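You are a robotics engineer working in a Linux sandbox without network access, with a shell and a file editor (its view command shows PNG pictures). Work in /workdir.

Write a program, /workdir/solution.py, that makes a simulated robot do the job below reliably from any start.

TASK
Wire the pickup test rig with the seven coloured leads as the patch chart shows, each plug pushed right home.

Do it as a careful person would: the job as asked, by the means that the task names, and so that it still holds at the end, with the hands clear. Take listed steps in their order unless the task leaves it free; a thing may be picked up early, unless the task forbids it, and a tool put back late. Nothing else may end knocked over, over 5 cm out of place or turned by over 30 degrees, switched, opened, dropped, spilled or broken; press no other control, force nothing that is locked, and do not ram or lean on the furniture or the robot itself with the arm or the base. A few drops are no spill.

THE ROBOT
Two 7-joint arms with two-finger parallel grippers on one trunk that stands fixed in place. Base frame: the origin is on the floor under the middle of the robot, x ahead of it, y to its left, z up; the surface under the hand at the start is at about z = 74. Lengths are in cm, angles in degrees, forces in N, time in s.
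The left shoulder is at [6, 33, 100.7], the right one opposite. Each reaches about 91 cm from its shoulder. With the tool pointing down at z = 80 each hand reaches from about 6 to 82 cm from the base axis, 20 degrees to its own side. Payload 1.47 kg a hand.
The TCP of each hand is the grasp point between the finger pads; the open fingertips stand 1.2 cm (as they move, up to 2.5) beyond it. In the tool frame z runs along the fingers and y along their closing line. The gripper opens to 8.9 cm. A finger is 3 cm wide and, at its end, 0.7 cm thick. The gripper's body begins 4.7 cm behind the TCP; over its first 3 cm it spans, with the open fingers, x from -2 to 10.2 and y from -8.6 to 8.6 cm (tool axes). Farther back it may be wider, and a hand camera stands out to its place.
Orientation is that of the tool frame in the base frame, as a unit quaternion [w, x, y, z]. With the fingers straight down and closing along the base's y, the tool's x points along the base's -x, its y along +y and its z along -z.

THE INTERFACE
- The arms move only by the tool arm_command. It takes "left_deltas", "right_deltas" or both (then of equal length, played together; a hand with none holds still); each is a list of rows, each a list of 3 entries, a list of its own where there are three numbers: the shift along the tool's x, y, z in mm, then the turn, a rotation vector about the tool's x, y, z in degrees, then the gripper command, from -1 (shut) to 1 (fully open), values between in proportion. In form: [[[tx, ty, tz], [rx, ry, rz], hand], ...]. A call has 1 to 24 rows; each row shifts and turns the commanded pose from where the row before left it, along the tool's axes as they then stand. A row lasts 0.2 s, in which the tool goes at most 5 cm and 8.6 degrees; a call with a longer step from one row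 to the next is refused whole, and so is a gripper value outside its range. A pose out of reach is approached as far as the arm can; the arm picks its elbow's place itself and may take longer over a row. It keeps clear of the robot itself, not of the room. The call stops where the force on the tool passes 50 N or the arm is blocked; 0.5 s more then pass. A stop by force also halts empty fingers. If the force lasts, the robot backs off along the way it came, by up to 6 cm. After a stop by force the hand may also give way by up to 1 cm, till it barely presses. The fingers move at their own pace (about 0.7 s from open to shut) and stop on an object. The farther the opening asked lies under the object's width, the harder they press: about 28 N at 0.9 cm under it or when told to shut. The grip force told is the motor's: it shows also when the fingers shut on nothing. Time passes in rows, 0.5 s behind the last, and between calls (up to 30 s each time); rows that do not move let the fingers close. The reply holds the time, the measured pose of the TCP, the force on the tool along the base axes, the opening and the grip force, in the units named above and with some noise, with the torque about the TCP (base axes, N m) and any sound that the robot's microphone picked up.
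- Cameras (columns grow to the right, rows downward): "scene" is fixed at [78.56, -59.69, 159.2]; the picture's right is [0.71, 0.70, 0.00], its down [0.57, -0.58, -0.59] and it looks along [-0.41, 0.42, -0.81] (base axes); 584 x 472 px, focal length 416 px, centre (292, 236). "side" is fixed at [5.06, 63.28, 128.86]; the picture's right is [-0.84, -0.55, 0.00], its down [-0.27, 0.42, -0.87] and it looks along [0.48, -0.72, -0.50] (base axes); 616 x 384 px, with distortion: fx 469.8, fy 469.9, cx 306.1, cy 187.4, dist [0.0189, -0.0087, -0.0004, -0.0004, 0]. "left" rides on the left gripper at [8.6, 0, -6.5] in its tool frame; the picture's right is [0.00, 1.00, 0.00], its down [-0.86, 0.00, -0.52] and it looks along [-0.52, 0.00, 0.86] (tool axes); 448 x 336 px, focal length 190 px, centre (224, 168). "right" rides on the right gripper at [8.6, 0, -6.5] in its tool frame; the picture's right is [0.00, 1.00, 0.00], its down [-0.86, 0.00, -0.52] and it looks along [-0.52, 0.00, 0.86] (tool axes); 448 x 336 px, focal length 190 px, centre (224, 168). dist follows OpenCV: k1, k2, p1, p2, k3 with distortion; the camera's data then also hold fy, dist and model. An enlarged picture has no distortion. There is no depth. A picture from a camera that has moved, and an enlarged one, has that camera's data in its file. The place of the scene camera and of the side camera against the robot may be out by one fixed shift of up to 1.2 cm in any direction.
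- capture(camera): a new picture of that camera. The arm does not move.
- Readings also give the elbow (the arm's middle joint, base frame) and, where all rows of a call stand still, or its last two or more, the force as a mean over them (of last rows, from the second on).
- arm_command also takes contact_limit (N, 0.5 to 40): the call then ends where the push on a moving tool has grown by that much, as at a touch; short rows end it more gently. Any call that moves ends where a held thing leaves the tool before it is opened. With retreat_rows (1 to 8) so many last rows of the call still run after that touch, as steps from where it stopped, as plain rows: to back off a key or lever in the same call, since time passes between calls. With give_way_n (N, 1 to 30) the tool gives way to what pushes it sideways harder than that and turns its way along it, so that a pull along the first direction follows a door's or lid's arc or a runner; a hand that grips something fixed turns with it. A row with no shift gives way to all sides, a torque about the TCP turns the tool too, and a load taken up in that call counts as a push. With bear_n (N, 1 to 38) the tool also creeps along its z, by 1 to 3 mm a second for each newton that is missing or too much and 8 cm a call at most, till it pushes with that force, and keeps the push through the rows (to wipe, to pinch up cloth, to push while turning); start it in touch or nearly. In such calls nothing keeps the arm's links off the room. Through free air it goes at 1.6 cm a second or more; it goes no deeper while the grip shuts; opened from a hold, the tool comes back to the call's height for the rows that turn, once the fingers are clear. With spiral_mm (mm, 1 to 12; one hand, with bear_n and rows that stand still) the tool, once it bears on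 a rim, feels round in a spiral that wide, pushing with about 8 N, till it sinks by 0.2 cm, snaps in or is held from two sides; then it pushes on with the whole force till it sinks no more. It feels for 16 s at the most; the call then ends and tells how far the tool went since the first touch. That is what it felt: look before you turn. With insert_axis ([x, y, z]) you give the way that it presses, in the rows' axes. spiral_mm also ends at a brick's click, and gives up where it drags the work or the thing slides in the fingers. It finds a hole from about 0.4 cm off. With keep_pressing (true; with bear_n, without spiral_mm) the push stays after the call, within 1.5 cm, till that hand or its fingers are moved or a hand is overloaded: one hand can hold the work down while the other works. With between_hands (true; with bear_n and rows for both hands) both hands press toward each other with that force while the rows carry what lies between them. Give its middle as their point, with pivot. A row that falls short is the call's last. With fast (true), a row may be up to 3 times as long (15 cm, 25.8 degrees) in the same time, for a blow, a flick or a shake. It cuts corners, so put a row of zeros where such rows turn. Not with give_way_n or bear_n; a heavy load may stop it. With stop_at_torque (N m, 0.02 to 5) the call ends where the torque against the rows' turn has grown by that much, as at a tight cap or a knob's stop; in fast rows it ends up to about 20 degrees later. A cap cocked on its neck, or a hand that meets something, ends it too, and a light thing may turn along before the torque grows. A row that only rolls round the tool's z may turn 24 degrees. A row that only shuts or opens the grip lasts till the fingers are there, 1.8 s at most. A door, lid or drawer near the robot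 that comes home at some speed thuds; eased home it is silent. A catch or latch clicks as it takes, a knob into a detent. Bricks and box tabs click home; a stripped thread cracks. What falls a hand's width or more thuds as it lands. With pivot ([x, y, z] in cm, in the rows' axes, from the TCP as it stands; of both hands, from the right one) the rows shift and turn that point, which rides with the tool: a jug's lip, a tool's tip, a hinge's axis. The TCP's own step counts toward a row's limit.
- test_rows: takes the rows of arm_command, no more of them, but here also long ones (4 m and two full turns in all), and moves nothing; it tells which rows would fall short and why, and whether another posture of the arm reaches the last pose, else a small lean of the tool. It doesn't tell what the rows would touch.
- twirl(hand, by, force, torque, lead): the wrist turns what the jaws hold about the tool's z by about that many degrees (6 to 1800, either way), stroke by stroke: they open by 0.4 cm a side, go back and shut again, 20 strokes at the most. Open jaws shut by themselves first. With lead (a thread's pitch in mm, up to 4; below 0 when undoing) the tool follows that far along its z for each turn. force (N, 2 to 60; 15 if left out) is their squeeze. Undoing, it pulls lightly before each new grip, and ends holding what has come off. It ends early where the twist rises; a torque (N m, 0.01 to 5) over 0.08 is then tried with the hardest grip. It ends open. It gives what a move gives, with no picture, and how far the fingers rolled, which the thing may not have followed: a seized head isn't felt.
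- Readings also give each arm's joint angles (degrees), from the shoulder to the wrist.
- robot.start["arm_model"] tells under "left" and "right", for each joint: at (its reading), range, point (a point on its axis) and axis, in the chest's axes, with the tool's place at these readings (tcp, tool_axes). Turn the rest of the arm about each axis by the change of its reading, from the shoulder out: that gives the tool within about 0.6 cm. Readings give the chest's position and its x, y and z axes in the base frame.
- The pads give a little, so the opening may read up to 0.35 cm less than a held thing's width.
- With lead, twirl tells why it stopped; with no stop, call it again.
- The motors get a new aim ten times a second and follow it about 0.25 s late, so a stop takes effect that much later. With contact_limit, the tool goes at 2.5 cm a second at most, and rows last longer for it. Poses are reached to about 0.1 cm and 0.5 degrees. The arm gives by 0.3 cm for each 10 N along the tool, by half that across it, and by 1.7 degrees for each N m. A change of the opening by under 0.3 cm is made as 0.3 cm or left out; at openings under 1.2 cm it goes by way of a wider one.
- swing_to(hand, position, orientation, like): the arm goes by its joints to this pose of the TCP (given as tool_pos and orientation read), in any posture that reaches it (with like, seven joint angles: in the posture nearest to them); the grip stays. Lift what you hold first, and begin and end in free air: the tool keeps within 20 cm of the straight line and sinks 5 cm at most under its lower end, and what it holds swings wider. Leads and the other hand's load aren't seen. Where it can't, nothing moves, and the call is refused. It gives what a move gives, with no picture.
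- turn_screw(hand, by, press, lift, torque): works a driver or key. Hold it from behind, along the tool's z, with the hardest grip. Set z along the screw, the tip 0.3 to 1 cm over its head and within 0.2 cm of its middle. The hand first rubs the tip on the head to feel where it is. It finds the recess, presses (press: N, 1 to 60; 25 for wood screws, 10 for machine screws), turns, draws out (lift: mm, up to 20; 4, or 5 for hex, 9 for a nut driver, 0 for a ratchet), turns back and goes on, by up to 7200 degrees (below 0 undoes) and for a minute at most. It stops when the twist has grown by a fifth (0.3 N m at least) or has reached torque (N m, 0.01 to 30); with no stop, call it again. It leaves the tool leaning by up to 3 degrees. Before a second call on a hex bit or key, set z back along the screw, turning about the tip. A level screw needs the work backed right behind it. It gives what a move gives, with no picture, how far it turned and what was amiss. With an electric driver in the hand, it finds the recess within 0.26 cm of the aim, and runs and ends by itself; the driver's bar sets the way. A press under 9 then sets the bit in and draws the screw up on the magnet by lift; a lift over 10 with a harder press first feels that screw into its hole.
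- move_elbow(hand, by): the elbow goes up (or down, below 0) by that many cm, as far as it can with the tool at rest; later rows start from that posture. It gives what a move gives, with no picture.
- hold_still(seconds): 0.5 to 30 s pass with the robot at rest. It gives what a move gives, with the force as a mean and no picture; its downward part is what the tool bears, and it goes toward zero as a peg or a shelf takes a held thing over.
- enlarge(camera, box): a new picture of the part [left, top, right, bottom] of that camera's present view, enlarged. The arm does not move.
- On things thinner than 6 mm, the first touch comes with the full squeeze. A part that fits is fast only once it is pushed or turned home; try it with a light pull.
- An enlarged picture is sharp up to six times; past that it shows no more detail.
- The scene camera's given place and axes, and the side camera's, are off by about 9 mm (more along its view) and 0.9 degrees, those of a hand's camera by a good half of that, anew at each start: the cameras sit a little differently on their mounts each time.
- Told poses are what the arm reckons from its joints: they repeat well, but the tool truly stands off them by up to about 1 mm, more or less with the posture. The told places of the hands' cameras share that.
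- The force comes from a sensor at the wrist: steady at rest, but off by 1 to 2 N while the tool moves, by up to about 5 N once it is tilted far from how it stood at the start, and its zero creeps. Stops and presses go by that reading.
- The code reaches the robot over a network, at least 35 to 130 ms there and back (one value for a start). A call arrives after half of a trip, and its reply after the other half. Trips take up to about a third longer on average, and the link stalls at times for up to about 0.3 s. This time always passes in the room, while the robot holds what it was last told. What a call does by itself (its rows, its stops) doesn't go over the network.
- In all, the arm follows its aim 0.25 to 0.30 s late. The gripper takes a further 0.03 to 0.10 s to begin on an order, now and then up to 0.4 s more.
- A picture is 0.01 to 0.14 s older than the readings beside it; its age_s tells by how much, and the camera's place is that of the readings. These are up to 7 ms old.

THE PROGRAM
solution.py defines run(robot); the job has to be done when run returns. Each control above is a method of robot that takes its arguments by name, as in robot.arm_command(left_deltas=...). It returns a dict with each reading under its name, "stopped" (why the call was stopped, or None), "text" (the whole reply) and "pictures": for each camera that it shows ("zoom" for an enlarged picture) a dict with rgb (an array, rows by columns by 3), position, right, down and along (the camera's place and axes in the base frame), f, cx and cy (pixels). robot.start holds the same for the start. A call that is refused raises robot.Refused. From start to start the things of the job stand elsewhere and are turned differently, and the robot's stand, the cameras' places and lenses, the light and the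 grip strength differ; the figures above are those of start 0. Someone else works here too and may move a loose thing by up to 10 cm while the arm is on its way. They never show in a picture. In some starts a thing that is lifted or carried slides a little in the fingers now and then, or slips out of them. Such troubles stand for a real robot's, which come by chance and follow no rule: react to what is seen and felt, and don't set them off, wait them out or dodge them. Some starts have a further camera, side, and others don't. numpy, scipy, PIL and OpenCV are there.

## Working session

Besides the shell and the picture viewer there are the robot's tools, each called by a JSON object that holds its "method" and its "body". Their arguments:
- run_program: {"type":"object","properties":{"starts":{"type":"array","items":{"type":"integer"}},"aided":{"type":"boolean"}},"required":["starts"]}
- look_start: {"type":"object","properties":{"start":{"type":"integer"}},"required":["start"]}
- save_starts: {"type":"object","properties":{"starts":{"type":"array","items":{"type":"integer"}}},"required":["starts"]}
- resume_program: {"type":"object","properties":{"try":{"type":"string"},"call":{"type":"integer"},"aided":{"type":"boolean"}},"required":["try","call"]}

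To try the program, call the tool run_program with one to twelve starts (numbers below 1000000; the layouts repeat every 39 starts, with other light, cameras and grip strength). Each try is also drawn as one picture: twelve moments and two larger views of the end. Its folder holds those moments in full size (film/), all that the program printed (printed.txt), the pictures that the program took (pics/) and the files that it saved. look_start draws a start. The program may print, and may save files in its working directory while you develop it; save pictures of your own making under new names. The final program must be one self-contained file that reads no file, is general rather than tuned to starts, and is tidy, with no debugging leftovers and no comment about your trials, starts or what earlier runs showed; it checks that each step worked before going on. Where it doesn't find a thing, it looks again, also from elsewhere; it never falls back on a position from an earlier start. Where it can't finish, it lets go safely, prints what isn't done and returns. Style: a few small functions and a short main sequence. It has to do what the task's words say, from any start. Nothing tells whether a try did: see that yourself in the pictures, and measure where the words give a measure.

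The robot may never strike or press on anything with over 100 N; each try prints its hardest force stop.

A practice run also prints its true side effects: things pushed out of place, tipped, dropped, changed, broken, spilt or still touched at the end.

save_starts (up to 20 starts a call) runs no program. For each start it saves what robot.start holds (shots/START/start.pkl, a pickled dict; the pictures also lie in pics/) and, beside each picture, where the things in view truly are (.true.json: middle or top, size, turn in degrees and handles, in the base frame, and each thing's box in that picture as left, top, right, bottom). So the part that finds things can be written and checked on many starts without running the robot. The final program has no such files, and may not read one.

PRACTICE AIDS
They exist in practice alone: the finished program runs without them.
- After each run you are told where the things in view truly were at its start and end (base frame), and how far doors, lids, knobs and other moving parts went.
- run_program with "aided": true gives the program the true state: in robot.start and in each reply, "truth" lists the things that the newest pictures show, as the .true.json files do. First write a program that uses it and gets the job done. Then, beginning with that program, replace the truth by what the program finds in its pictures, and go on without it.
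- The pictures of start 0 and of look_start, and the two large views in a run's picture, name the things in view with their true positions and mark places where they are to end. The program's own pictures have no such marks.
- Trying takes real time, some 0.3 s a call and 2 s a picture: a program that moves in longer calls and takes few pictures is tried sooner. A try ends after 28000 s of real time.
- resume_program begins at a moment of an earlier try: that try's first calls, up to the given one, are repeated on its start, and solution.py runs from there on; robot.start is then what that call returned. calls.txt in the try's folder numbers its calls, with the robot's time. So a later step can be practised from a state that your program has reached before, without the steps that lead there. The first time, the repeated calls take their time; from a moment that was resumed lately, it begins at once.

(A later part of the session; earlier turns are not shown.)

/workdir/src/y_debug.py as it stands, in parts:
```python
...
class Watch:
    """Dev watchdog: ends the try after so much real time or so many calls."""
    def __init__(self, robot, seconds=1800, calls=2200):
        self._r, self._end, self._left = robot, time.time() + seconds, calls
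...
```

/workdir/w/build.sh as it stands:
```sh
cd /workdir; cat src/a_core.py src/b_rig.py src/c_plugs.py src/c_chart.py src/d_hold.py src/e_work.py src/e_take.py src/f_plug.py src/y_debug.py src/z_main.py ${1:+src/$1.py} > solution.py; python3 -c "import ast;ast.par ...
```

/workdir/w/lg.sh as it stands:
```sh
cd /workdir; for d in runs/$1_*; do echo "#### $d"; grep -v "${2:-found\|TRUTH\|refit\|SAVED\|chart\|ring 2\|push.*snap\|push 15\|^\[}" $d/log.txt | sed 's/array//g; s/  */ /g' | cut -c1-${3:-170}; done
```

{"method": "resume_program", "body": {"try": "039_start44", "call": 699}}

```text
start 44: the program ran to its end; ended at 1097 s after 29 calls; force stops 0; side effects: tr white lead b is still touched; picture: runs/045_start44/film.png
truly, at the start (base frame, cm): green patch lead middle [23.3, 34.5, 74.0]; green plug middle [30.9, 40.9, 74.7], turned -63.0 degrees; green plug middle [32.8, 37.2, 74.7], turned -63.0 degrees; red patch lead middle [26.1, 27.4, 74.3]; red plug middle [36.0, 28.5, 74.7], turned -96.0 degrees; red plug middle [35.6, 24.3, 74.7], turned -96.0 degrees; white patch lead middle [65.5, 42.4, 74.3]; white plug middle [55.6, 41.7, 74.7], turned 106.0 degrees; white plug middle [56.7, 37.7, 74.7], turned 106.0 degrees; purple patch lead middle [61.9, 32.5, 74.3]; purple plug middle [52.0, 31.8, 74.7], turned 106.0 degrees; purple plug middle [53.2, 27.7, 74.7], turned 106.0 degrees; blue patch lead middle [35.0, -30.5, 74.4]; blue plug middle [43.0, -24.2, 74.7], turned -62.0 degrees; blue plug middle [44.3, -28.0, 74.7], turned -63.0 degrees; orange patch lead middle [32.4, -36.2, 74.4]
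truly, at the end (base frame, cm): green patch lead middle [49.8, 11.4, 83.3]; green plug middle [49.2, 3.8, 78.2], turned 158.0 degrees; green plug middle [43.0, 13.7, 78.1], turned 43.0 degrees; red patch lead middle [43.5, 17.4, 80.8]; red plug middle [49.2, 18.8, 78.1], turned 170.0 degrees; red plug middle [43.0, 8.8, 78.1], turned 41.0 degrees; white patch lead middle [43.1, 0.6, 91.8]; white plug middle [49.2, -1.2, 78.1], turned -168.0 degrees; white plug middle [37.2, 5.6, 94.0], turned -11.0 degrees; purple patch lead middle [61.9, 32.5, 74.3]; purple plug middle [52.0, 31.8, 74.7], turned 106.0 degrees; purple plug middle [53.2, 27.7, 74.7], turned 106.0 degrees; blue patch lead middle [40.5, 10.3, 79.2]; blue plug middle [35.1, 13.9, 74.7], turned 116.0 degrees; blue plug middle [49.2, 13.8, 78.1], turned -163.0 degrees; orange patch lead middle [38.7, -29.7, 74.3]
```

```bash
cd /workdir; grep -v found runs/045_start44/log.txt | cut -c1-200; sh w/build.sh
```

```text
   refit 0.4 [-0.   -0.   -0.04] [0. 0. 0.]
   stuck -2.9600605950628136
   retry 
   refit 0.51 [ 0.   -0.    0.06] [ 0. -0.  0.]
   probes 3 [[-0.14,0.14,-0.05],[-0.37,0.19,0.01],[0.05,0.08,-1.09]]
   push 15 -0.82 [-2.   0.1 13.9] 1.4 
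   push 19 -1.07 [-2.2 -0.2 19.7] 1.4 snap
   tip right E -90 [ 0.06  0.11 -2.97] [-20.  29.  51. 128.  45.  20.  71.]
   caught right [-1.   3.  -0.2] [-0.17  0.28 -5.61] stopped in row 22 (right hand)
   caught right [-1.5  4.  -0.7] [-0.44  0.63 -4.98] stopped in row 5 (right hand):
```

```bash
cd /workdir; sed -i 's/seconds=1800, calls=2200/seconds=2700, calls=2400/' src/y_debug.py; sh w/build.sh
```

```text
(no output)
```

{"method": "run_program", "body": {"starts": [50,56,57,58,59,60,61,62,63,64]}}

```text
start 50: the program ran to its end; ended at 2931 s after 1728 calls; force stops 2, the hardest at 50 N; side effects: none; picture: runs/046_start50/film.png
truly, at the start (base frame, cm): green patch lead middle [26.6, 36.1, 74.3]; green plug middle [35.5, 40.5, 74.7], turned -76.0 degrees; green plug middle [36.5, 36.4, 74.7], turned -76.0 degrees; red patch lead middle [27.0, 29.0, 74.3]; red plug middle [36.4, 32.0, 74.7], turned -84.0 degrees; red plug middle [36.9, 27.8, 74.7], turned -84.0 degrees; white patch lead middle [57.3, 42.7, 74.3]; white plug middle [47.4, 42.7, 74.7], turned 102.0 degrees; white plug middle [48.3, 38.6, 74.7], turned 102.0 degrees; purple patch lead middle [64.6, 26.2, 74.3]; purple plug middle [56.1, 30.5, 74.7], turned 67.0 degrees; purple plug middle [54.4, 26.6, 74.7], turned 67.0 degrees; blue patch lead middle [25.8, -29.3, 74.3]; blue plug middle [32.3, -21.8, 74.7], turned -53.0 degrees; blue plug middle [34.9, -25.1, 74.7], turned -53.0 degrees; orange patch lead middle [32.1, -38.6, 74.3]
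truly, at the end (base frame, cm): green patch lead middle [44.7, 11.4, 83.1]; green plug middle [44.2, 3.8, 78.1], turned 165.0 degrees; green plug middle [38.0, 13.8, 78.1], turned 40.0 degrees; red patch lead middle [25.5, 0.8, 75.2]; red plug middle [23.3, -4.7, 74.7], turned -106.0 degrees; red plug middle [28.3, -2.5, 74.7], turned -27.0 degrees; white patch lead middle [40.8, 0.4, 82.8]; white plug middle [38.0, -6.2, 78.1], turned 41.0 degrees; white plug middle [44.2, -1.2, 78.1], turned 167.0 degrees; purple patch lead middle [42.9, -9.4, 84.1]; purple plug middle [38.0, -11.2, 78.1], turned 57.0 degrees; purple plug middle [44.2, -15.9, 78.1], turned 174.0 degrees; blue patch lead middle [37.9, 13.3, 81.5]; blue plug middle [38.0, 18.8, 78.1], turned 20.0 degrees; blue plug middle [44.2, 13.8, 78.1], turned -171.0 degrees; orange patch lead middle [44.0, -0.4, 86.4]
Setback: the left hand did not get there: stopped in row 8 (left hand): the arm was blocked (forearm on something outside); the commanded pose is now the measured one.
Setback: the hands did not get there: stopped in row 3 (left hand): the arm was blocked (forearm on something outside); the commanded pose is now the measured one.
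Setback: the hands did not get there: stopped in row 2 (left hand): the arm was blocked (forearm on something outside); the commanded pose is now the measured one.
Setback: the red plug does not go into socket A.
Setback: the red plug does not go into socket 3.
Setback: the right hand did not get there: stopped in row 5 (right hand): the force on the tool passed its limit at 50 N (the readings are from after the stop) (hand on the other arm); the commanded pose is now the measured one.
Setback: the right hand did not get there: out of reach.
Setback: the right hand did not get there: out of reach.
Setback: the right hand did not get there: out of reach.
Setback: the red plug does not hang free.
Setback: the red plug does not hang free.
Setback: the red plug does not hang free.
Setback: the red plug does not hang free.
Setback: the red plug does not hang free.
Setback: the red plug does not hang free.
Not done: the red lead does not join 3 and A.

start 56: the program ran to its end; ended at 1593 s after 974 calls; force stops 0; side effects: none; picture: runs/046_start56/film.png
truly, at the start (base frame, cm): green patch lead middle [35.6, 33.4, 74.2]; green plug middle [45.0, 36.6, 74.7], turned -83.0 degrees; green plug middle [45.5, 32.5, 74.7], turned -83.0 degrees; red patch lead middle [43.5, 21.8, 74.3]; red plug middle [53.0, 24.6, 74.7], turned -85.0 degrees; red plug middle [53.4, 20.4, 74.7], turned -85.0 degrees; white patch lead middle [74.5, 38.4, 74.3]; white plug middle [64.8, 36.3, 74.7], turned 114.0 degrees; white plug middle [66.5, 32.5, 74.7], turned 114.0 degrees; purple patch lead middle [78.7, 27.4, 74.3]; purple plug middle [68.9, 25.5, 74.7], turned 113.0 degrees; purple plug middle [70.6, 21.7, 74.7], turned 113.0 degrees; blue patch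 lead middle [36.1, -22.7, 74.2]; blue plug middle [45.8, -25.0, 74.7], turned -115.0 degrees; blue plug middle [44.0, -28.8, 74.7], turned -115.0 degrees; orange patch lead middle [32.9, -43.8, 74.0]
truly, at the end (base frame, cm): green patch lead middle [59.6, 6.4, 84.1]; green plug middle [59.2, -1.2, 78.1], turned 168.0 degrees; green plug middle [53.0, 8.7, 78.1], turned 38.0 degrees; red patch lead middle [58.2, 5.9, 80.8]; red plug middle [53.0, 3.8, 78.2], turned 22.0 degrees; red plug middle [59.2, 13.8, 78.1], turned -169.0 degrees; white patch lead middle [55.8, -4.5, 82.5]; white plug middle [53.0, -11.2, 78.1], turned 40.0 degrees; white plug middle [59.2, -6.2, 78.1], turned 168.0 degrees; purple patch lead middle [58.9, -15.0, 84.0]; purple plug middle [53.0, -16.2, 78.1], turned 36.0 degrees; purple plug middle [59.2, -20.9, 78.1], turned 171.0 degrees; blue patch lead middle [59.9, 14.2, 82.9]; blue plug middle [59.2, 8.8, 78.1], turned 172.0 degrees; blue plug middle [53.0, 13.8, 78.1], turned 43.0 degrees; orange patch lead middle [52.8, -8.5, 83.8]

start 57: the program ran to its end; ended at 1548 s after 915 calls; force stops 0; side effects: none; picture: runs/046_start57/film.png
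truly, at the start (base frame, cm): green patch lead middle [34.5, 24.2, 74.3]; green plug middle [44.5, 24.9, 74.7], turned -98.0 degrees; green plug middle [43.9, 20.7, 74.7], turned -98.0 degrees; red patch lead middle [38.3, 11.7, 74.3]; red plug middle [47.7, 14.9, 74.7], turned -83.0 degrees; red plug middle [48.2, 10.8, 74.7], turned -83.0 degrees; white patch lead middle [73.7, 21.4, 74.3]; white plug middle [64.2, 24.5, 74.7], turned 84.0 degrees; white plug middle [63.8, 20.3, 74.7], turned 84.0 degrees; purple patch lead middle [68.5, 13.8, 74.3]; purple plug middle [58.6, 14.9, 74.7], turned 96.0 degrees; purple plug middle [59.1, 10.7, 74.7], turned 96.0 degrees; blue patch lead middle [29.2, -37.7, 74.2]; blue plug middle [39.2, -36.9, 74.7], turned -97.0 degrees; blue plug middle [38.7, -41.0, 74.7], turned -97.0 degrees; orange patch lead middle [30.6, -56.9, 74.2]
truly, at the end (base frame, cm): green patch lead middle [54.5, -3.5, 84.2]; green plug middle [54.2, -11.2, 78.1], turned 168.0 degrees; green plug middle [48.0, -1.2, 78.1], turned 38.0 degrees; red patch lead middle [53.3, -3.7, 80.7]; red plug middle [48.0, -6.2, 78.2], turned 20.0 degrees; red plug middle [54.2, 3.8, 78.1], turned -167.0 degrees; white patch lead middle [53.3, -21.6, 81.3]; white plug middle [54.2, -16.2, 78.1], turned -169.0 degrees; white plug middle [48.0, -21.2, 78.1], turned 22.0 degrees; purple patch lead middle [53.9, -25.0, 84.1]; purple plug middle [48.0, -26.3, 78.1], turned 41.0 degrees; purple plug middle [54.2, -30.9, 78.2], turned 169.0 degrees; blue patch lead middle [54.9, 4.2, 83.4]; blue plug middle [54.2, -1.2, 78.1], turned 169.0 degrees; blue plug middle [48.0, 3.8, 78.1], turned 47.0 degrees; orange patch lead middle [47.8, -18.6, 84.2]

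start 58: the program ran to its end; ended at 1885 s after 1134 calls; force stops 0; side effects: none; picture: runs/046_start58/film.png
truly, at the start (base frame, cm): green patch lead middle [39.6, 36.9, 74.3]; green plug middle [47.4, 43.1, 74.7], turned -64.0 degrees; green plug middle [49.2, 39.4, 74.7], turned -64.0 degrees; red patch lead middle [32.4, 12.8, 73.8]; red plug middle [40.3, 18.8, 74.7], turned -66.0 degrees; red plug middle [42.1, 14.9, 74.7], turned -66.0 degrees; white patch lead middle [75.2, 39.0, 74.3]; white plug middle [65.4, 40.1, 74.7], turned 96.0 degrees; white plug middle [65.8, 35.9, 74.7], turned 96.0 degrees; purple patch lead middle [70.4, 30.3, 74.3]; purple plug middle [60.5, 31.0, 74.7], turned 98.0 degrees; purple plug middle [61.1, 26.8, 74.7], turned 98.0 degrees; blue patch lead middle [33.8, -13.9, 74.1]; blue plug middle [43.5, -16.4, 74.7], turned -116.0 degrees; blue plug middle [41.6, -20.2, 74.7], turned -116.0 degrees; orange patch lead middle [50.6, -33.0, 74.3]
truly, at the end (base frame, cm): green patch lead middle [59.5, 11.3, 84.4]; green plug middle [59.2, 3.8, 78.1], turned 168.0 degrees; green plug middle [53.0, 13.7, 78.1], turned 40.0 degrees; red patch lead middle [57.9, 10.8, 80.4]; red plug middle [53.0, 8.8, 78.1], turned 12.0 degrees; red plug middle [59.2, 18.8, 78.1], turned -166.0 degrees; white patch lead middle [58.2, -6.3, 81.0]; white plug middle [59.2, -1.2, 78.1], turned -167.0 degrees; white plug middle [53.0, -6.2, 78.1], turned 25.0 degrees; purple patch lead middle [59.0, -10.1, 84.3]; purple plug middle [53.0, -11.2, 78.1], turned 42.0 degrees; purple plug middle [59.2, -15.9, 78.1], turned 167.0 degrees; blue patch lead middle [59.8, 19.1, 84.1]; blue plug middle [59.2, 13.8,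 78.1], turned 165.0 degrees; blue plug middle [53.0, 18.8, 78.1], turned 55.0 degrees; orange patch lead middle [59.1, -0.2, 86.2]

start 59: the program ran to its end; ended at 1792 s after 1048 calls; force stops 0; side effects: none; picture: runs/046_start59/film.png
truly, at the start (base frame, cm): green patch lead middle [29.6, 15.8, 74.1]; green plug middle [36.1, 23.3, 74.7], turned -54.0 degrees; green plug middle [38.6, 20.0, 74.7], turned -54.0 degrees; red patch lead middle [35.7, 8.3, 74.3]; red plug middle [45.3, 10.9, 74.7], turned -87.0 degrees; red plug middle [45.5, 6.7, 74.7], turned -87.0 degrees; white patch lead middle [64.8, 16.4, 74.3]; white plug middle [56.0, 20.9, 74.7], turned 72.0 degrees; white plug middle [54.8, 17.0, 74.7], turned 72.0 degrees; purple patch lead middle [74.9, 10.8, 74.3]; purple plug middle [65.3, 12.9, 74.7], turned 90.0 degrees; purple plug middle [65.2, 8.7, 74.7], turned 90.0 degrees; blue patch lead middle [28.5, -43.7, 74.0]; blue plug middle [36.7, -38.1, 74.7], turned -68.0 degrees; blue plug middle [38.3, -42.0, 74.7], turned -68.0 degrees; orange patch lead middle [30.6, -58.4, 74.2]
truly, at the end (base frame, cm): green patch lead middle [54.8, -8.7, 83.6]; green plug middle [54.2, -16.2, 78.1], turned 154.0 degrees; green plug middle [48.0, -6.2, 78.1], turned 48.0 degrees; red patch lead middle [48.6, -2.7, 80.6]; red plug middle [54.2, -1.2, 78.1], turned 169.0 degrees; red plug middle [48.0, -11.2, 78.1], turned 42.0 degrees; white patch lead middle [53.3, -26.5, 81.1]; white plug middle [54.2, -21.2, 78.1], turned -158.0 degrees; white plug middle [48.0, -26.2, 78.1], turned 24.0 degrees; purple patch lead middle [53.8, -30.0, 84.3]; purple plug middle [48.0, -31.3, 78.1], turned 37.0 degrees; purple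 plug middle [54.2, -35.9, 78.1], turned 170.0 degrees; blue patch lead middle [48.5, -6.4, 81.3]; blue plug middle [48.0, -1.2, 78.1], turned 8.0 degrees; blue plug middle [54.2, -6.2, 78.1], turned -166.0 degrees; orange patch lead middle [54.1, -20.1, 86.2]
Setback: the yellow plug does not go into socket C.

start 60: the program ran to its end; ended at 1576 s after 967 calls; force stops 0; side effects: none; picture: runs/046_start60/film.png
truly, at the start (base frame, cm): green patch lead middle [39.7, 42.7, 74.3]; green plug middle [49.3, 40.0, 74.7], turned -118.0 degrees; green plug middle [47.3, 36.3, 74.7], turned -118.0 degrees; red patch lead middle [36.4, 29.6, 74.3]; red plug middle [46.2, 31.0, 74.7], turned -94.0 degrees; red plug middle [46.0, 26.8, 74.7], turned -94.0 degrees; white patch lead middle [71.6, 44.0, 74.3]; white plug middle [61.7, 44.4, 74.7], turned 100.0 degrees; white plug middle [62.4, 40.3, 74.7], turned 99.0 degrees; purple patch lead middle [68.8, 30.9, 74.3]; purple plug middle [59.6, 34.7, 74.7], turned 79.0 degrees; purple plug middle [58.8, 30.6, 74.7], turned 79.0 degrees; blue patch lead middle [36.8, -22.4, 74.3]; blue plug middle [44.1, -15.6, 74.7], turned -59.0 degrees; blue plug middle [46.2, -19.2, 74.7], turned -59.0 degrees; orange patch lead middle [36.0, -36.4, 74.2]
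truly, at the end (base frame, cm): green patch lead middle [59.7, 11.4, 83.4]; green plug middle [59.2, 3.8, 78.1], turned 167.0 degrees; green plug middle [53.0, 13.7, 78.1], turned 39.0 degrees; red patch lead middle [58.0, 10.8, 81.0]; red plug middle [53.0, 8.8, 78.4], turned 22.0 degrees; red plug middle [59.2, 18.8, 78.1], turned -169.0 degrees; white patch lead middle [58.2, -6.5, 81.2]; white plug middle [59.2, -1.2, 78.1], turned -167.0 degrees; white plug middle [53.0, -6.2, 78.1], turned 25.0 degrees; purple patch lead middle [55.6, -14.7, 87.3]; purple plug middle [59.2, -15.9, 78.1], turned -171.0 degrees; purple plug middle [53.0, -11.2, 78.1], turned 28.0 degrees; blue patch lead middle [52.6, 13.1, 82.3]; blue plug middle [53.0, 18.8, 78.1], turned 16.0 degrees; blue plug middle [59.2, 13.8, 78.1], turned -170.0 degrees; orange patch lead middle [59.0, -0.2, 86.2]

start 61: the program ran to its end; ended at 1642 s after 999 calls; force stops 0; side effects: none; picture: runs/046_start61/film.png
truly, at the start (base frame, cm): green patch lead middle [40.1, 31.8, 74.3]; green plug middle [49.6, 34.6, 74.7], turned -86.0 degrees; green plug middle [50.0, 30.5, 74.7], turned -86.0 degrees; red patch lead middle [35.7, 25.1, 74.3]; red plug middle [45.5, 27.1, 74.7], turned -90.0 degrees; red plug middle [45.5, 22.9, 74.7], turned -90.0 degrees; white patch lead middle [69.4, 38.2, 74.3]; white plug middle [59.5, 38.5, 74.7], turned 100.0 degrees; white plug middle [60.2, 34.4, 74.7], turned 100.0 degrees; purple patch lead middle [67.6, 21.0, 74.3]; purple plug middle [59.1, 26.2, 74.7], turned 70.0 degrees; purple plug middle [57.7, 22.3, 74.7], turned 70.0 degrees; blue patch lead middle [28.8, -25.4, 74.1]; blue plug middle [37.8, -21.2, 74.7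], turned -78.0 degrees; blue plug middle [38.7, -25.3, 74.7], turned -78.0 degrees; orange patch lead middle [46.3, -39.7, 74.3]
truly, at the end (base frame, cm): green patch lead middle [54.7, 6.4, 83.2]; green plug middle [54.2, -1.2, 78.1], turned 169.0 degrees; green plug middle [48.0, 8.7, 78.1], turned 40.0 degrees; red patch lead middle [48.5, 12.6, 80.7]; red plug middle [54.2, 13.8, 78.1], turned 171.0 degrees; red plug middle [48.0, 3.8, 78.1], turned 38.0 degrees; white patch lead middle [53.2, -11.3, 81.1]; white plug middle [54.2, -6.2, 78.1], turned -168.0 degrees; white plug middle [48.0, -11.2, 78.1], turned 25.0 degrees; purple patch lead middle [54.1, -15.1, 84.2]; purple plug middle [48.0, -16.3, 78.1], turned 39.0 degrees; purple plug middle [54.2, -20.9, 78.1], turned 168.0 degrees; blue patch lead middle [48.1, 7.6, 81.5]; blue plug middle [48.0, 13.8, 78.1], turned 13.0 degrees; blue plug middle [54.2, 8.8, 78.1], turned -171.0 degrees; orange patch lead middle [54.0, -5.2, 86.2]

start 62: the program ran to its end; ended at 1539 s after 893 calls; force stops 0; side effects: none; picture: runs/046_start62/film.png
truly, at the start (base frame, cm): green patch lead middle [38.7, 38.7, 74.3]; green plug middle [48.1, 42.2, 74.7], turned -82.0 degrees; green plug middle [48.6, 38.0, 74.7], turned -82.0 degrees; red patch lead middle [27.9, 14.2, 73.9]; red plug middle [35.3, 20.9, 74.7], turned -61.0 degrees; red plug middle [37.3, 17.2, 74.7], turned -61.0 degrees; white patch lead middle [74.3, 42.9, 74.3]; white plug middle [64.4, 42.3, 74.7], turned 105.0 degrees; white plug middle [65.5, 38.3, 74.7], turned 105.0 degrees; purple patch lead middle [62.9, 30.5, 74.3]; purple plug middle [53.0, 30.1, 74.7], turned 105.0 degrees; purple plug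 middle [54.0, 26.0, 74.7], turned 104.0 degrees; blue patch lead middle [30.0, -10.6, 74.2]; blue plug middle [39.3, -14.2, 74.7], turned -123.0 degrees; blue plug middle [37.0, -17.7, 74.7], turned -123.0 degrees; orange patch lead middle [42.5, -35.8, 74.3]
truly, at the end (base frame, cm): green patch lead middle [54.5, 11.4, 84.2]; green plug middle [54.2, 3.8, 78.1], turned 170.0 degrees; green plug middle [48.0, 13.7, 78.1], turned 37.0 degrees; red patch lead middle [52.9, 11.0, 80.5]; red plug middle [48.0, 8.8, 78.1], turned 7.0 degrees; red plug middle [54.2, 18.8, 78.1], turned -162.0 degrees; white patch lead middle [53.2, -6.3, 80.9]; white plug middle [54.2, -1.2, 78.1], turned -165.0 degrees; white plug middle [48.0, -6.2, 78.1], turned 21.0 degrees; purple patch lead middle [53.9, -10.1, 84.5]; purple plug middle [48.0, -11.3, 78.1], turned 40.0 degrees; purple plug middle [54.2, -15.9, 78.1], turned 167.0 degrees; blue patch lead middle [54.9, 19.2, 83.3]; blue plug middle [54.2, 13.8, 78.1], turned 167.0 degrees; blue plug middle [48.0, 18.8, 78.1], turned 49.0 degrees; orange patch lead middle [54.0, -0.3, 86.3]

start 63: the program ran to its end; ended at 2975 s after 1715 calls; force stops 0; side effects: none; picture: runs/046_start63/film.png
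truly, at the start (base frame, cm): green patch lead middle [46.6, 17.9, 74.3]; green plug middle [56.2, 20.8, 74.7], turned -86.0 degrees; green plug middle [56.5, 16.6, 74.7], turned -86.0 degrees; red patch lead middle [42.2, 4.3, 74.3]; red plug middle [50.5, 9.7, 74.7], turned -69.0 degrees; red plug middle [52.0, 5.8, 74.7], turned -69.0 degrees; white patch lead middle [85.1, 16.5, 74.3]; white plug middle [75.5, 19.2, 74.7], turned 86.0 degrees; white plug middle [75.3, 15.0, 74.7], turned 86.0 degrees; purple patch lead middle [75.7, 11.9, 74.3]; purple plug middle [65.7, 13.3, 74.7], turned 100.0 degrees; purple plug middle [66.4, 9.2, 74.7], turned 100.0 degrees; blue patch lead middle [48.5, -44.8, 74.3]; blue plug middle [58.5, -43.9, 74.7], turned -97.0 degrees; blue plug middle [57.9, -48.1, 74.7], turned -97.0 degrees; orange patch lead middle [51.8, -54.6, 74.3]
truly, at the end (base frame, cm): green patch lead middle [64.4, -8.6, 84.6]; green plug middle [64.2, -16.2, 78.1], turned 158.0 degrees; green plug middle [58.0, -6.2, 78.1], turned 46.0 degrees; red patch lead middle [58.5, -2.4, 80.6]; red plug middle [64.2, -1.2, 78.1], turned 168.0 degrees; red plug middle [58.0, -11.2, 78.1], turned 39.0 degrees; white patch lead middle [63.4, -26.2, 80.4]; white plug middle [64.2, -21.2, 78.1], turned -163.0 degrees; white plug middle [58.0, -26.2, 78.1], turned 20.0 degrees; purple patch lead middle [48.0, 1.1, 75.6]; purple plug middle [50.2, -5.7, 74.7], turned 153.0 degrees; purple plug middle [53.1, 1.1, 74.7], turned -173.0 degrees; blue patch lead middle [64.6, -1.1, 84.7]; blue plug middle [64.2, -6.2, 78.1], turned 171.0 degrees; blue plug middle [58.0, -1.2, 78.1], turned 42.0 degrees; orange patch lead middle [64.0, -20.3, 86.3]
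Setback: the purple plug does not go into socket OUT.
Setback: the purple plug does not go into socket OUT.
Setback: the purple plug does not hang free.
Setback: the purple plug does not hang free.
Setback: the purple plug does not hang free.
Setback: the purple plug does not hang free.
Setback: the purple plug does not hang free.
Setback: the purple plug does not hang free.
Setback: the purple plug does not hang free.
Setback: the purple plug does not hang free.
Setback: the purple plug does not hang free.
Setback: the purple plug does not hang free.
Not done: the purple lead does not join OUT and IN.

start 64: the program ran to its end; ended at 3067 s after 1783 calls; force stops 0; side effects: none; picture: runs/046_start64/film.png
truly, at the start (base frame, cm): green patch lead middle [34.3, 43.8, 74.3]; green plug middle [42.6, 49.2, 74.7], turned -69.0 degrees; green plug middle [44.1, 45.3, 74.7], turned -69.0 degrees; red patch lead middle [26.1, 23.0, 74.2]; red plug middle [33.0, 30.2, 74.7], turned -56.0 degrees; red plug middle [35.4, 26.7, 74.7], turned -56.0 degrees; white patch lead middle [62.3, 44.5, 74.3]; white plug middle [53.2, 48.6, 74.7], turned 78.0 degrees; white plug middle [52.3, 44.5, 74.7], turned 78.0 degrees; purple patch lead middle [62.4, 35.7, 74.3]; purple plug middle [52.9, 38.3, 74.7], turned 87.0 degrees; purple plug middle [52.6, 34.1, 74.7], turned 87.0 degrees; blue patch lead middle [27.0, -24.6, 74.3]; blue plug middle [34.9, -18.6, 74.7], turned -65.0 degrees; blue plug middle [36.7, -22.4, 74.7], turned -65.0 degrees; orange patch lead middle [33.0, -36.2, 74.3]
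truly, at the end (base frame, cm): green patch lead middle [43.1, 12.5, 81.6]; green plug middle [43.0, 18.7, 78.1], turned 115.0 degrees; green plug middle [49.2, 8.8, 78.1], turned -106.0 degrees; red patch lead middle [44.2, 22.3, 80.7]; red plug middle [49.2, 23.8, 78.1], turned 167.0 degrees; red plug middle [43.0, 13.8, 78.1], turned 38.0 degrees; white patch lead middle [48.6, -1.2, 80.6]; white plug middle [49.2, 3.8, 78.1], turned -166.0 degrees; white plug middle [43.0, -1.2, 78.1], turned 21.0 degrees; purple patch lead middle [46.1, -9.0, 87.5]; purple plug middle [49.2, -10.9, 78.1], turned -155.0 degrees; purple plug middle [43.0, -6.3, 78.1], turned 20.0 degrees; blue patch lead middle [42.9, 17.8, 81.8]; blue plug middle [43.0, 23.8, 78.1], turned 12.0 degrees; blue plug middle [49.2, 18.7, 78.1], turned -171.0 degrees; orange patch lead middle [50.0, 4.0, 84.1]
Setback: the green plug does not go into socket D.
Setback: the green plug does not go into socket D.
Setback: the green plug does not go into socket D.
Setback: the green plug does not go into socket D.
Setback: the green plug does not go into socket D.
Setback: the green plug does not go into socket D.
Setback: something stands in the way to the white plug.
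Setback: something stands in the way to the white plug.
Setback: the green plug does not hang free.
```

```bash
cd /workdir; for s in 50 63 64; do echo "#### $s"; grep -v "found\|SAVED\|push 15\|push.*snap\|ring \|chart" runs/046_start$s/log.txt | sed 's/array//g; s/  */ /g' | cut -c1-190 > w/l$s.txt; done; head -60 w/l50.txt
```

```text
#### 50
#### 63
#### 64
[37.88 18.84 77.82] [ 0.22 0.04 -0.26] [ 0.22 0.04 -0.26]
== red 3 A 05:50:25
 swing refused [ 81.3 -74.8 11.7 176.7 -36.5 98.7 137.5]
 pick left -0.2 [-1.87 8.98 -3.14] [ 1. 0.09 -0. ] [1. 0. 0.] [-0. 0. -1.]
 refit 0.09 [ 0. -0. -0.13] [-0.01 0.01 -0. ]
 hangs right [-0.73 -0.76 -0.25] [-0.04 0.09 -1. ] 90
 off [ 0.1 -1.31 4.34] stopped in row 8 (left hand): the arm was blocked (forearm on something outside); the commanded pose is now the measured one [ 126.5 -111.5 -55.8 152.7 -74.1 95.5 -172
SETBACK the left hand did not get there: stopped in row 8 (left hand): the arm was blocked (forearm on something outside); the commanded pose is now the measured one [([ 126., -112., -56., 1
SETBACK the hands did not get there: stopped in row 3 (left hand): the arm was blocked (forearm on something outside); the commanded pose is now the measured one [([ 123., -113., -58., 155.,
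SETBACK the hands did not get there: stopped in row 2 (left hand): the arm was blocked (forearm on something outside); the commanded pose is now the measured one [([ 122., -113., -58., 155.,
 pick right -0.2 [ -8.23 -26.66 -3.14] [ 0.96 0.26 -0. ] [1. 0. 0.] [-0. 0. -1.]
 refit 0.13 [ 0. -0.01 -0.12] [-0. 0. -0.]
 hangs left [1.5 0.84 0.46] [ 0.11 0.16 -0.98] 90
 hangs right [1.13 0.03 0.3 ] [ 0.08 -0.03 -1. ] 90
 refit 0.24 [ 0. -0. 0.05] [ 0. -0. -0.]
 probes none [[-0.29,-0.04,0.09],[0.0,-0.02,0.09],[-0.24,0.14,0.07],[-0.03,0.19,0.05],[0.13,0.05,0.02],[0.38,0.05,-0.6],[0.31,-0.04,-0.61],[0.25,0.12,-0.61],[0.25,0.02,-0.63],[0.19,-0.04,-0.
 retry 
 refit 0.16 [-0. -0. -0.11] [-0. 0. 0.]
 probes none [[-0.16,0.01,0.06],[0.04,0.05,-0.55],[0.25,0.02,-0.53],[0.12,-0.16,-0.03],[0.08,0.22,-0.17],[0.24,0.16,-0.07],[-0.23,0.12,-0.6],[-0.47,0.08,-0.68],[-0.39,0.01,-0.66],[-0.33,-0.0
 retry 
 refit 0.23 [ 0. 0. -0.06] [-0. -0. 0.]
 probes none [[-0.32,0.07,-0.34],[-0.06,-0.0,-0.25],[-0.24,0.03,-0.6],[-0.39,0.01,-0.65],[-0.44,0.01,-0.66],[-0.45,-0.0,-0.66],[-0.35,-0.05,-0.65],[-0.52,0.02,-0.69],[-0.61,0.01,-0.72],[-0.5
 retry 
 refit 0.21 [ 0. -0. -0.15] [-0. -0. 0.]
 probes 8 [[-0.24,0.09,-0.16],[-0.19,-0.1,-0.27],[0.02,0.01,-0.39],[0.04,-0.18,-0.49],[0.11,-0.07,-0.62],[0.27,-0.15,-0.71],[0.25,-0.02,-0.81],[0.28,0.13,-0.89]]
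 push 19 -1.64 [-2.7 -3.7 19.1] 1.36 
 push 23 0.0 [-0.9 -0.3 23.2] 1.36 
 push 27 0.0 [-1. -0.4 26.8] 1.36 
 refit 0.67 [-0. 0. -0.16] [ 0. -0. 0.]
 stuck -3.398104590869792
 retry 
SETBACK the red plug does not go into socket A [([-18., -38., 0., 154., 38., 80., 60.]), ([ 16., 35., 40., 112., 30., 12., 105.])] [(1.41), (1.36)]
 hangs right [1. 1.04 0.59] [-0.24 -0.31 -0.92] 90
 refit 0.21 [-0. -0. -0.2] [0. 0. 0.]
 probes none [[0.16,0.07,0.07],[-0.09,0.05,0.07],[-0.01,0.22,0.03],[0.46,0.03,-0.03],[0.35,0.3,0.05],[0.31,-0.16,0.03],[-0.46,0.11,0.04],[0.66,0.08,-0.85],[0.64,0.03,-0.8],[-0.07,-0.29,0.04]
 retry 
 refit 0.16 [ 0. -0. -0.01] [-0. 0. 0.]
 probes 10 [[0.08,0.08,0.06],[-0.17,0.11,0.05],[-0.06,-0.05,0.05],[0.41,0.01,-0.05],[0.43,0.23,-0.05],[0.21,0.18,0.0],[0.61,0.16,-0.12],[0.57,0.02,-0.8],[0.32,-0.2,0.03],[0.79,0.03,-0.89]]
 push 19 -0.9 [ 0.7 -2.2 13.7] 1.41 
 tip right A -90 [ 0.97 0.07 -2.98] [ 11. 40. 44. 114. 36. 7. 94.]
 refit 0.24 [-0. 0. -0.2] [0. 0. 0.]
 probes none [[-0.19,0.03,-0.09],[-0.0,-0.04,-0.07],[-0.21,-0.23,-0.1],[-0.46,-0.04,-0.08],[0.28,0.06,-0.13],[0.04,0.18,-0.12],[-0.25,0.28,-0.15],[0.18,-0.29,-0.2],[0.25,-0.05,-0.81],[0.42,-
 retry 
 refit 0.24 [-0. 0. -0.16] [0. 0. 0.]
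 probes 10 [[-0.21,0.05,-0.15],[-0.17,-0.03,-0.76],[-0.04,-0.02,-0.72],[-0.12,-0.25,-0.29],[0.1,0.1,-0.34],[0.2,-0.14,-0.32],[-0.45,-0.05,-0.84],[-0.41,0.05,-0.85],[-0.41,-0.05,-0.62],[-0.75
 push 19 -0.5 [ 3.1 -5. 15.4] 1.41 
 push 23 -1.29 [ 1.3 -2.8 0.6] 1.36 
 push 27 -0.04 [ 4.8 -2.5 21.9] 1.36 
 refit 0.57 [ 0. -0. -0.78] [-0. -0. 0.]
 stuck -3.1003844601858788
 retry 
 refit 0.67 [ 0. -0. -0.38] [0. 0. 0.]
 probes 1 [[-0.48,0.12,-1.19]]
 push 19 0.0 [ 0.5 -1.3 18.8] 1.36 
 push 23 0.0 [-0.7 -2.7 23.4] 1.36 
 push 27 0.0 [ 0.9 -1.3 25.5] 1.36 
 refit 0.59 [ 0. -0. -0.79] [0. 0. 0.]
 stuck -3.191076580527735
 retry 
 refit 0.67 [-0. 0. -0.47] [0. 0. 0.]
```

```bash
cd /workdir; head -14 runs/046_start50/log.txt | cut -c1-260; head -12 runs/039_start50/log.txt | cut -c1-200; sed -n '45,85p' runs/046_start50/calls.txt | tr '\n' ';'; echo; sed -n '45,85p' runs/039_start50/calls.txt | tr '\n' ';'; grep -h "swing refused\|   off" runs/046*/log.txt | sed 's/  */ /g' | cut -c1-130,190-300
```

```text
   chart [ 27.6  -13.66   3.31] 0.13 0.22
[37.88 18.84 77.82] [ 0.22  0.04 -0.26] [ 0.22  0.04 -0.26]
== red 3 A 05:50:25
SAVED 66.4
   found red 0.06 [35.93 27.83 74.63] [1.   0.09 0.  ]
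   found red 0.07 [35.52 32.01 74.67] [ 1.    0.09 -0.03]
   found green 0.17 [35.58 36.35 74.66] [ 0.97  0.24 -0.02]
   found green 0.17 [34.6  40.42 74.66] [0.97 0.24 0.03]
   found white 0.19 [49.34 38.96 74.83] [-0.98 -0.2   0.02]
   found white 0.2 [48.42 43.03 74.82] [-0.98 -0.21  0.02]
   found red 0.06 [35.53 31.98 74.64] [0.99 0.1  0.  ]
   found red 0.07 [35.95 27.8  74.63] [ 1.    0.09 -0.02]
   swing refused [ 81.3 -74.8  11.7 176.7 -36.5  98.7 137.5]
 pick left -0.2 [-1.87  8.98 -3.14] [ 1.    0.09 -0.  ] [1. 0. 0.] [-0.  0. -1.]
   chart [ 27.6  -13.66   3.31] 0.15 0.23
[37.88 18.85 77.84] [ 0.22  0.04 -0.26] [ 0.22  0.04 -0.26]
== red 3 A 04:56:36
SAVED 66.9
   found red 0.06 [35.96 27.84 74.58] [ 1.    0.09 -0.01]
   found red 0.06 [35.54 32.02 74.62] [ 1.    0.09 -0.03]
   found green 0.17 [35.61 36.37 74.62] [ 0.97  0.24 -0.02]
   found green 0.18 [34.62 40.45 74.63] [0.97 0.24 0.04]
   found white 0.19 [49.37 38.99 74.81] [-0.98 -0.21  0.02]
   found white 0.2 [48.46 43.07 74.8 ] [-0.98 -0.21  0.03]
   found red 0.07 [35.55 32.02 74.6 ] [ 1.    0.1  -0.01]
   found red 0.07 [35.96 27.84 74.6 ] [ 1.    0.09 -0.03]
45 60.3 s arm_command;46 60.3 s enlarge;47 66.4 s hold_still;48 67.2 s arm_command;49 71.1 s swing_to;50 71.9 s arm_command;51 72.0 s test_rows;52 75.4 s arm_command;53 75.4 s enlarge;54 75.5 s test_rows;55 78.4 s arm_command;56 78.4 s enlarge;57 78.5 s test_rows;58 78.5 s test_rows;59 78.6 s test_rows;60 78.6 s test_rows;61 83.9 s arm_command;62 83.9 s enlarge;63 88.8 s arm_command;64 88.8 s test_rows;65 88.9 s test_rows;66 88.9 s test_rows;67 89.0 s test_rows;68 91.2 s arm_command;69 91.2 s enlarge;70 91.3 s test_rows;71 95.5 s arm_command;72 95.5 s enlarge;73 95.6 s test_rows;74 95.6 s test_rows;75 99.4 s arm_command;76 99.4 s enlarge;77 101.3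 s arm_command;78 104.2 s arm_command;79 104.3 s test_rows;80 105.5 s arm_command;81 108.3 s arm_command;82 113.5 s arm_command;83 114.7 s arm_command;84 114.8 s enlarge;85 115.8 s arm_command;
45 61.3 s arm_command;46 61.4 s enlarge;47 66.9 s hold_still;48 67.7 s arm_command;49 71.5 s swing_to;50 73.1 s arm_command;51 73.2 s test_rows;52 75.8 s arm_command;53 75.8 s enlarge;54 75.9 s test_rows;55 78.8 s arm_command;56 78.8 s enlarge;57 78.9 s test_rows;58 78.9 s test_rows;59 79.0 s test_rows;60 79.0 s test_rows;61 84.2 s arm_command;62 84.3 s enlarge;63 89.9 s arm_command;64 90.0 s test_rows;65 90.0 s test_rows;66 90.1 s test_rows;67 90.1 s test_rows;68 92.3 s arm_command;69 92.4 s enlarge;70 92.4 s test_rows;71 96.7 s arm_command;72 96.8 s enlarge;73 96.8 s test_rows;74 96.9 s test_rows;75 100.7 s arm_command;76 100.7 s enlarge;77 103.2 s arm_command;78 107.5 s swing_to;79 107.7 s test_rows;80 108.9 s arm_command;81 111.7 s arm_command;82 112.9 s arm_command;83 118.1 s arm_command;84 119.3 s arm_command;85 119.4 s enlarge; swing refused [ 81.3 -74.8 11.7 176.7 -36.5 98.7 137.5]
 off [ 0.1 -1.31 4.34] stopped in row 8 (left hand): the arm was blocked (forearm on something outside); the commanded pose is now2.8] [26.41 53.2 92.68]
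 off [0.81 0.55 2.77] stopped in row 5 (right hand): the force on the tool passed its limit at 50 N (the readings are from after t the measured one [ 5.8 34.5 46.4 113.6 23.1 15.4 109.5] [ 25.11 -27.22 122.78]
 off [-0.09 -0.05 2.97] None [-53.8 -75.2 48.4 113. 56.1 119.3 88.3] [ -6.98 -8.5 111.51]
 off [-0.07 -0.06 2.99] None [-53.8 -75.2 48.4 113. 56.1 119.3 88.3] [ -6.99 -8.51 111.61]
 off [-0.07 -0.06 2.98] None [-53.8 -75.2 48.4 113. 56.1 119.3 88.3] [ -6.99 -8.51 111.61]
 off [-0. -0.03 2.19] None [-53.2 -75.5 49.2 114.2 56.3 118.4 88.8] [ -7.3 -8.6 111.31]
 off [-0. -0.03 2.21] None [-53.2 -75.5 49.2 114.2 56.3 118.4 88.8] [ -7.3 -8.6 111.31]
 off [-0. -0.03 2.21] None [-53.2 -75.5 49.2 114.2 56.3 118.4 88.8] [ -7.3 -8.6 111.31]
 off [0.03 0.02 2.12] None [-53.1 -75.6 49.3 114.3 56.4 118.3 88.4] [ -7.32 -8.6 111.31]
 off [0.03 0.02 2.14] None [-53.2 -75.6 49.3 114.2 56.4 118.3 88.4] [ -7.32 -8.6 111.31]
 off [0.03 0.02 2.13] None [-53.2 -75.6 49.3 114.2 56.4 118.3 88.4] [ -7.32 -8.6 111.31]
 off [ 1.25 -1.52 0.59] None [116. -78.8 -14.7 181.3 -62.1 105.7 113.4] [ 19.39 57.41 111.4 ]
 off [-0.07 0.15 -2.31] None [ 55. 62.6 -6. 62.4 30.8 17.1 147.8] [ 22.7 9.98 109.61]
 off [-0.08 -0.05 1.87] None [ 55.5 58.2 -6.5 64.5 31. 17.3 147.8] [ 22.12 10.51 111.71]
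 off [-0.04 0.07 -3.21] None [ 56.3 64. -8.8 60. 31.9 20.3 148.9] [ 22.51 9.62 108.91]
 off [-0.17 -0.02 2.7 ] None [ 56.7 57.4 -9.2 63.6 31.9 21.3 148.4] [ 21.79 10.5 112.1 ]
 off [-0.03 0.11 -3.15] None [ 56.3 61.5 -7.8 64.6 35.5 17. 144.4] [ 22.2 9.92 110.1 ]
 off [0. 0.09 2.9 ] None [ 56.5 54.8 -7.8 68.3 36. 17.3 143.6] [ 21.48 10.9 113.29]
```

```bash
cd /workdir; grep -n -A60 "== purple" w/l63.txt | cut -c1-230 | head -64
```

```text
74:== purple OUT IN 06:03:29
75- pick left 0.1 [ 8.47 11.09 -3.14] [-0.98 0.18 -0. ] [ 0.94 0. -0.34] [ 0.34 -0.06 -0.94]
76- refit 0.2 [ 0. 0.08 -0.09] [ 0. 0. -0.]
77- hangs right [1.71 0.13 0.23] [ 0.03 -0.03 -1. ] 90
78- hangs left [ 0.08 -0.71 0.92] [ 0.11 0.13 -0.99] 90
79- refit 0.19 [-0. 0. -0.28] [-0. 0. 0.]
80- probes 6 [[-0.05,-0.07,0.07],[0.34,-0.07,-0.12],[0.37,-0.11,-0.15],[0.29,-0.16,-0.1],[0.12,0.06,0.02],[0.44,-0.08,-1.06]]
81- tip right IN -90 [ 0.43 -0.04 -2.95] [-40. 45. 30. 92. 20. 60. 62.]
82- refit 0.13 [ 0. -0. -0.27] [ 0. -0. 0.]
83- probes none [[-0.18,0.01,0.12],[0.09,0.01,0.12],[-0.16,0.14,0.12],[0.4,0.04,0.02],[0.27,-0.15,-0.04],[0.43,-0.12,-0.12],[0.61,0.02,-0.23],[0.53,-0.04,-0.63],[0.55,-0.09,-0.6],[0.44,-0.3,-0.
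84- retry 
85- refit 0.15 [-0. 0. 0.] [ 0. 0. -0.]
86- probes none [[-0.05,-0.02,0.02],[0.13,-0.0,-0.63],[0.24,0.01,-0.63],[0.09,0.14,-0.17],[0.07,-0.03,-0.62],[0.06,-0.05,-0.65],[0.21,-0.11,-0.61],[-0.37,-0.1,-0.09],[0.03,-0.1,-0.65],[-0.35,-0
87- retry 
88- refit 0.19 [ 0. -0. -0.19] [0. 0. 0.]
89- probes 6 [[-0.14,-0.03,-0.24],[-0.04,0.05,-0.41],[0.12,-0.0,-0.58],[0.07,0.05,-0.72],[0.25,0.05,-0.79],[0.22,-0.25,-0.85]]
90- push 19 -1.81 [-3.9 3.7 16.3] 1.36 
91- push 23 -0.01 [-2. 1.5 22.2] 1.36 
92- push 27 0.05 [-1. 0.8 0.5] 1.36 
93- refit 0.64 [ 0. -0. -0.82] [-0. 0. 0.]
94- stuck -3.2203098273074175
95- retry 
96- refit 0.62 [-0. 0. -0.81] [-0. 0. 0.]
97- probes 1 [[0.19,-0.02,-1.38]]
98- push 19 -0.01 [-1.1 1. 18.1] 1.36 
99- push 23 -0.01 [-1.9 1.9 22.8] 1.36 
100- push 27 0.0 [-1.8 2.2 26.9] 1.36 
101- refit 0.73 [ 0. 0. -0.37] [0. 0. 0.]
102- stuck -3.21512860491066
103- retry 
104-SETBACK the purple plug does not go into socket OUT [([ 57., 59., -10., 63., 32., 20., 149.]), ([-29., -21., -0., 114., 0., 87., -29.])] [(1.36), (2.68)]
105- pull [-3.8 -0.8 -8.9] 1.36 None
106- pull [-5. 0. -8.8] 1.36 None
107- pull [-7.7 0.1 0.4] 1.36 pop
108- pull [-6.4 0.1 -1.5] 1.36 None
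109- best only 0.43
110- best only 0.53
111- hangs left [-0.87 -4.52 -0.62] [-0.14 -0.53 -0.84] 130
112- refit 0.09 [-0. -0. 0.19] [-0. -0. 0.]
113- probes 1 [[0.15,-0.1,-0.94]]
114- push 19 -0.12 [-1.6 0.8 17.6] 1.36 
115- push 23 -0.06 [-2.4 0.9 23.5] 1.36 
116- push 27 -0.33 [ 0. 0. 21.4] 1.36 
117- refit 0.12 [ 0. 0. -0.02] [-0. 0. 0.]
118- stuck -2.2856906275051614
119- tip right IN -90 [ 0.34 -0.13 -1.07] [-22. 40. 7. 89. 37. 70. 54.]
120- refit 0.16 [ 0. -0. -1.25] [-0. -0. 0.]
121- probes 10 [[0.11,-0.06,-0.16],[0.34,-0.11,-0.17],[0.33,0.14,-0.19],[-0.4,-0.03,-0.36],[-0.23,-0.04,-0.24],[-0.3,-0.25,-0.2],[-0.07,-0.24,-0.17],[-0.43,0.06,-0.85],[-0.36,0.06,-0.76],[-0.33,
122- push 19 -0.3 [-0.8 1. 18.6] 1.4 
123- push 23 0.0 [-0.8 0.6 22.4] 1.4 
124- push 27 0.0 [-0.7 0.5 26. ] 1.4 
125- refit 0.09 [ 0. -0. -0.05] [0. 0. 0.]
126- stuck -2.372795701085323
127- retry 
128- off [-0.07 0.15 -2.31] None [ 55. 62.6 -6. 62.4 30.8 17.1 147.8] [ 22.7 9.98 109.61]
129- off [-0.08 -0.05 1.87] None [ 55.5 58.2 -6.5 64.5 31. 17.3 147.8] [ 22.12 10.51 111.71]
130- refit 0.1 [ 0. -0. 0.14] [-0. -0. -0.]
131- probes 3 [[-0.02,0.02,-0.56],[0.0,0.04,-0.65],[0.01,0.03,-1.01]]
132- push 19 -0.07 [-1.4 0.7 19. ] 1.36 
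133- push 23 -0.78 [ 0. -0.1 19. ] 1.36 
134- push 27 -0.41 [-0.2 -0.1 26.6] 1.36 
--
170:== purple OUT IN 06:17:11
171- pick left -0.2 [-8.14 3.14 -3.14] [ 0.91 0.42 -0. ] [1. 0. 0.] [-0. 0. -1.]
```

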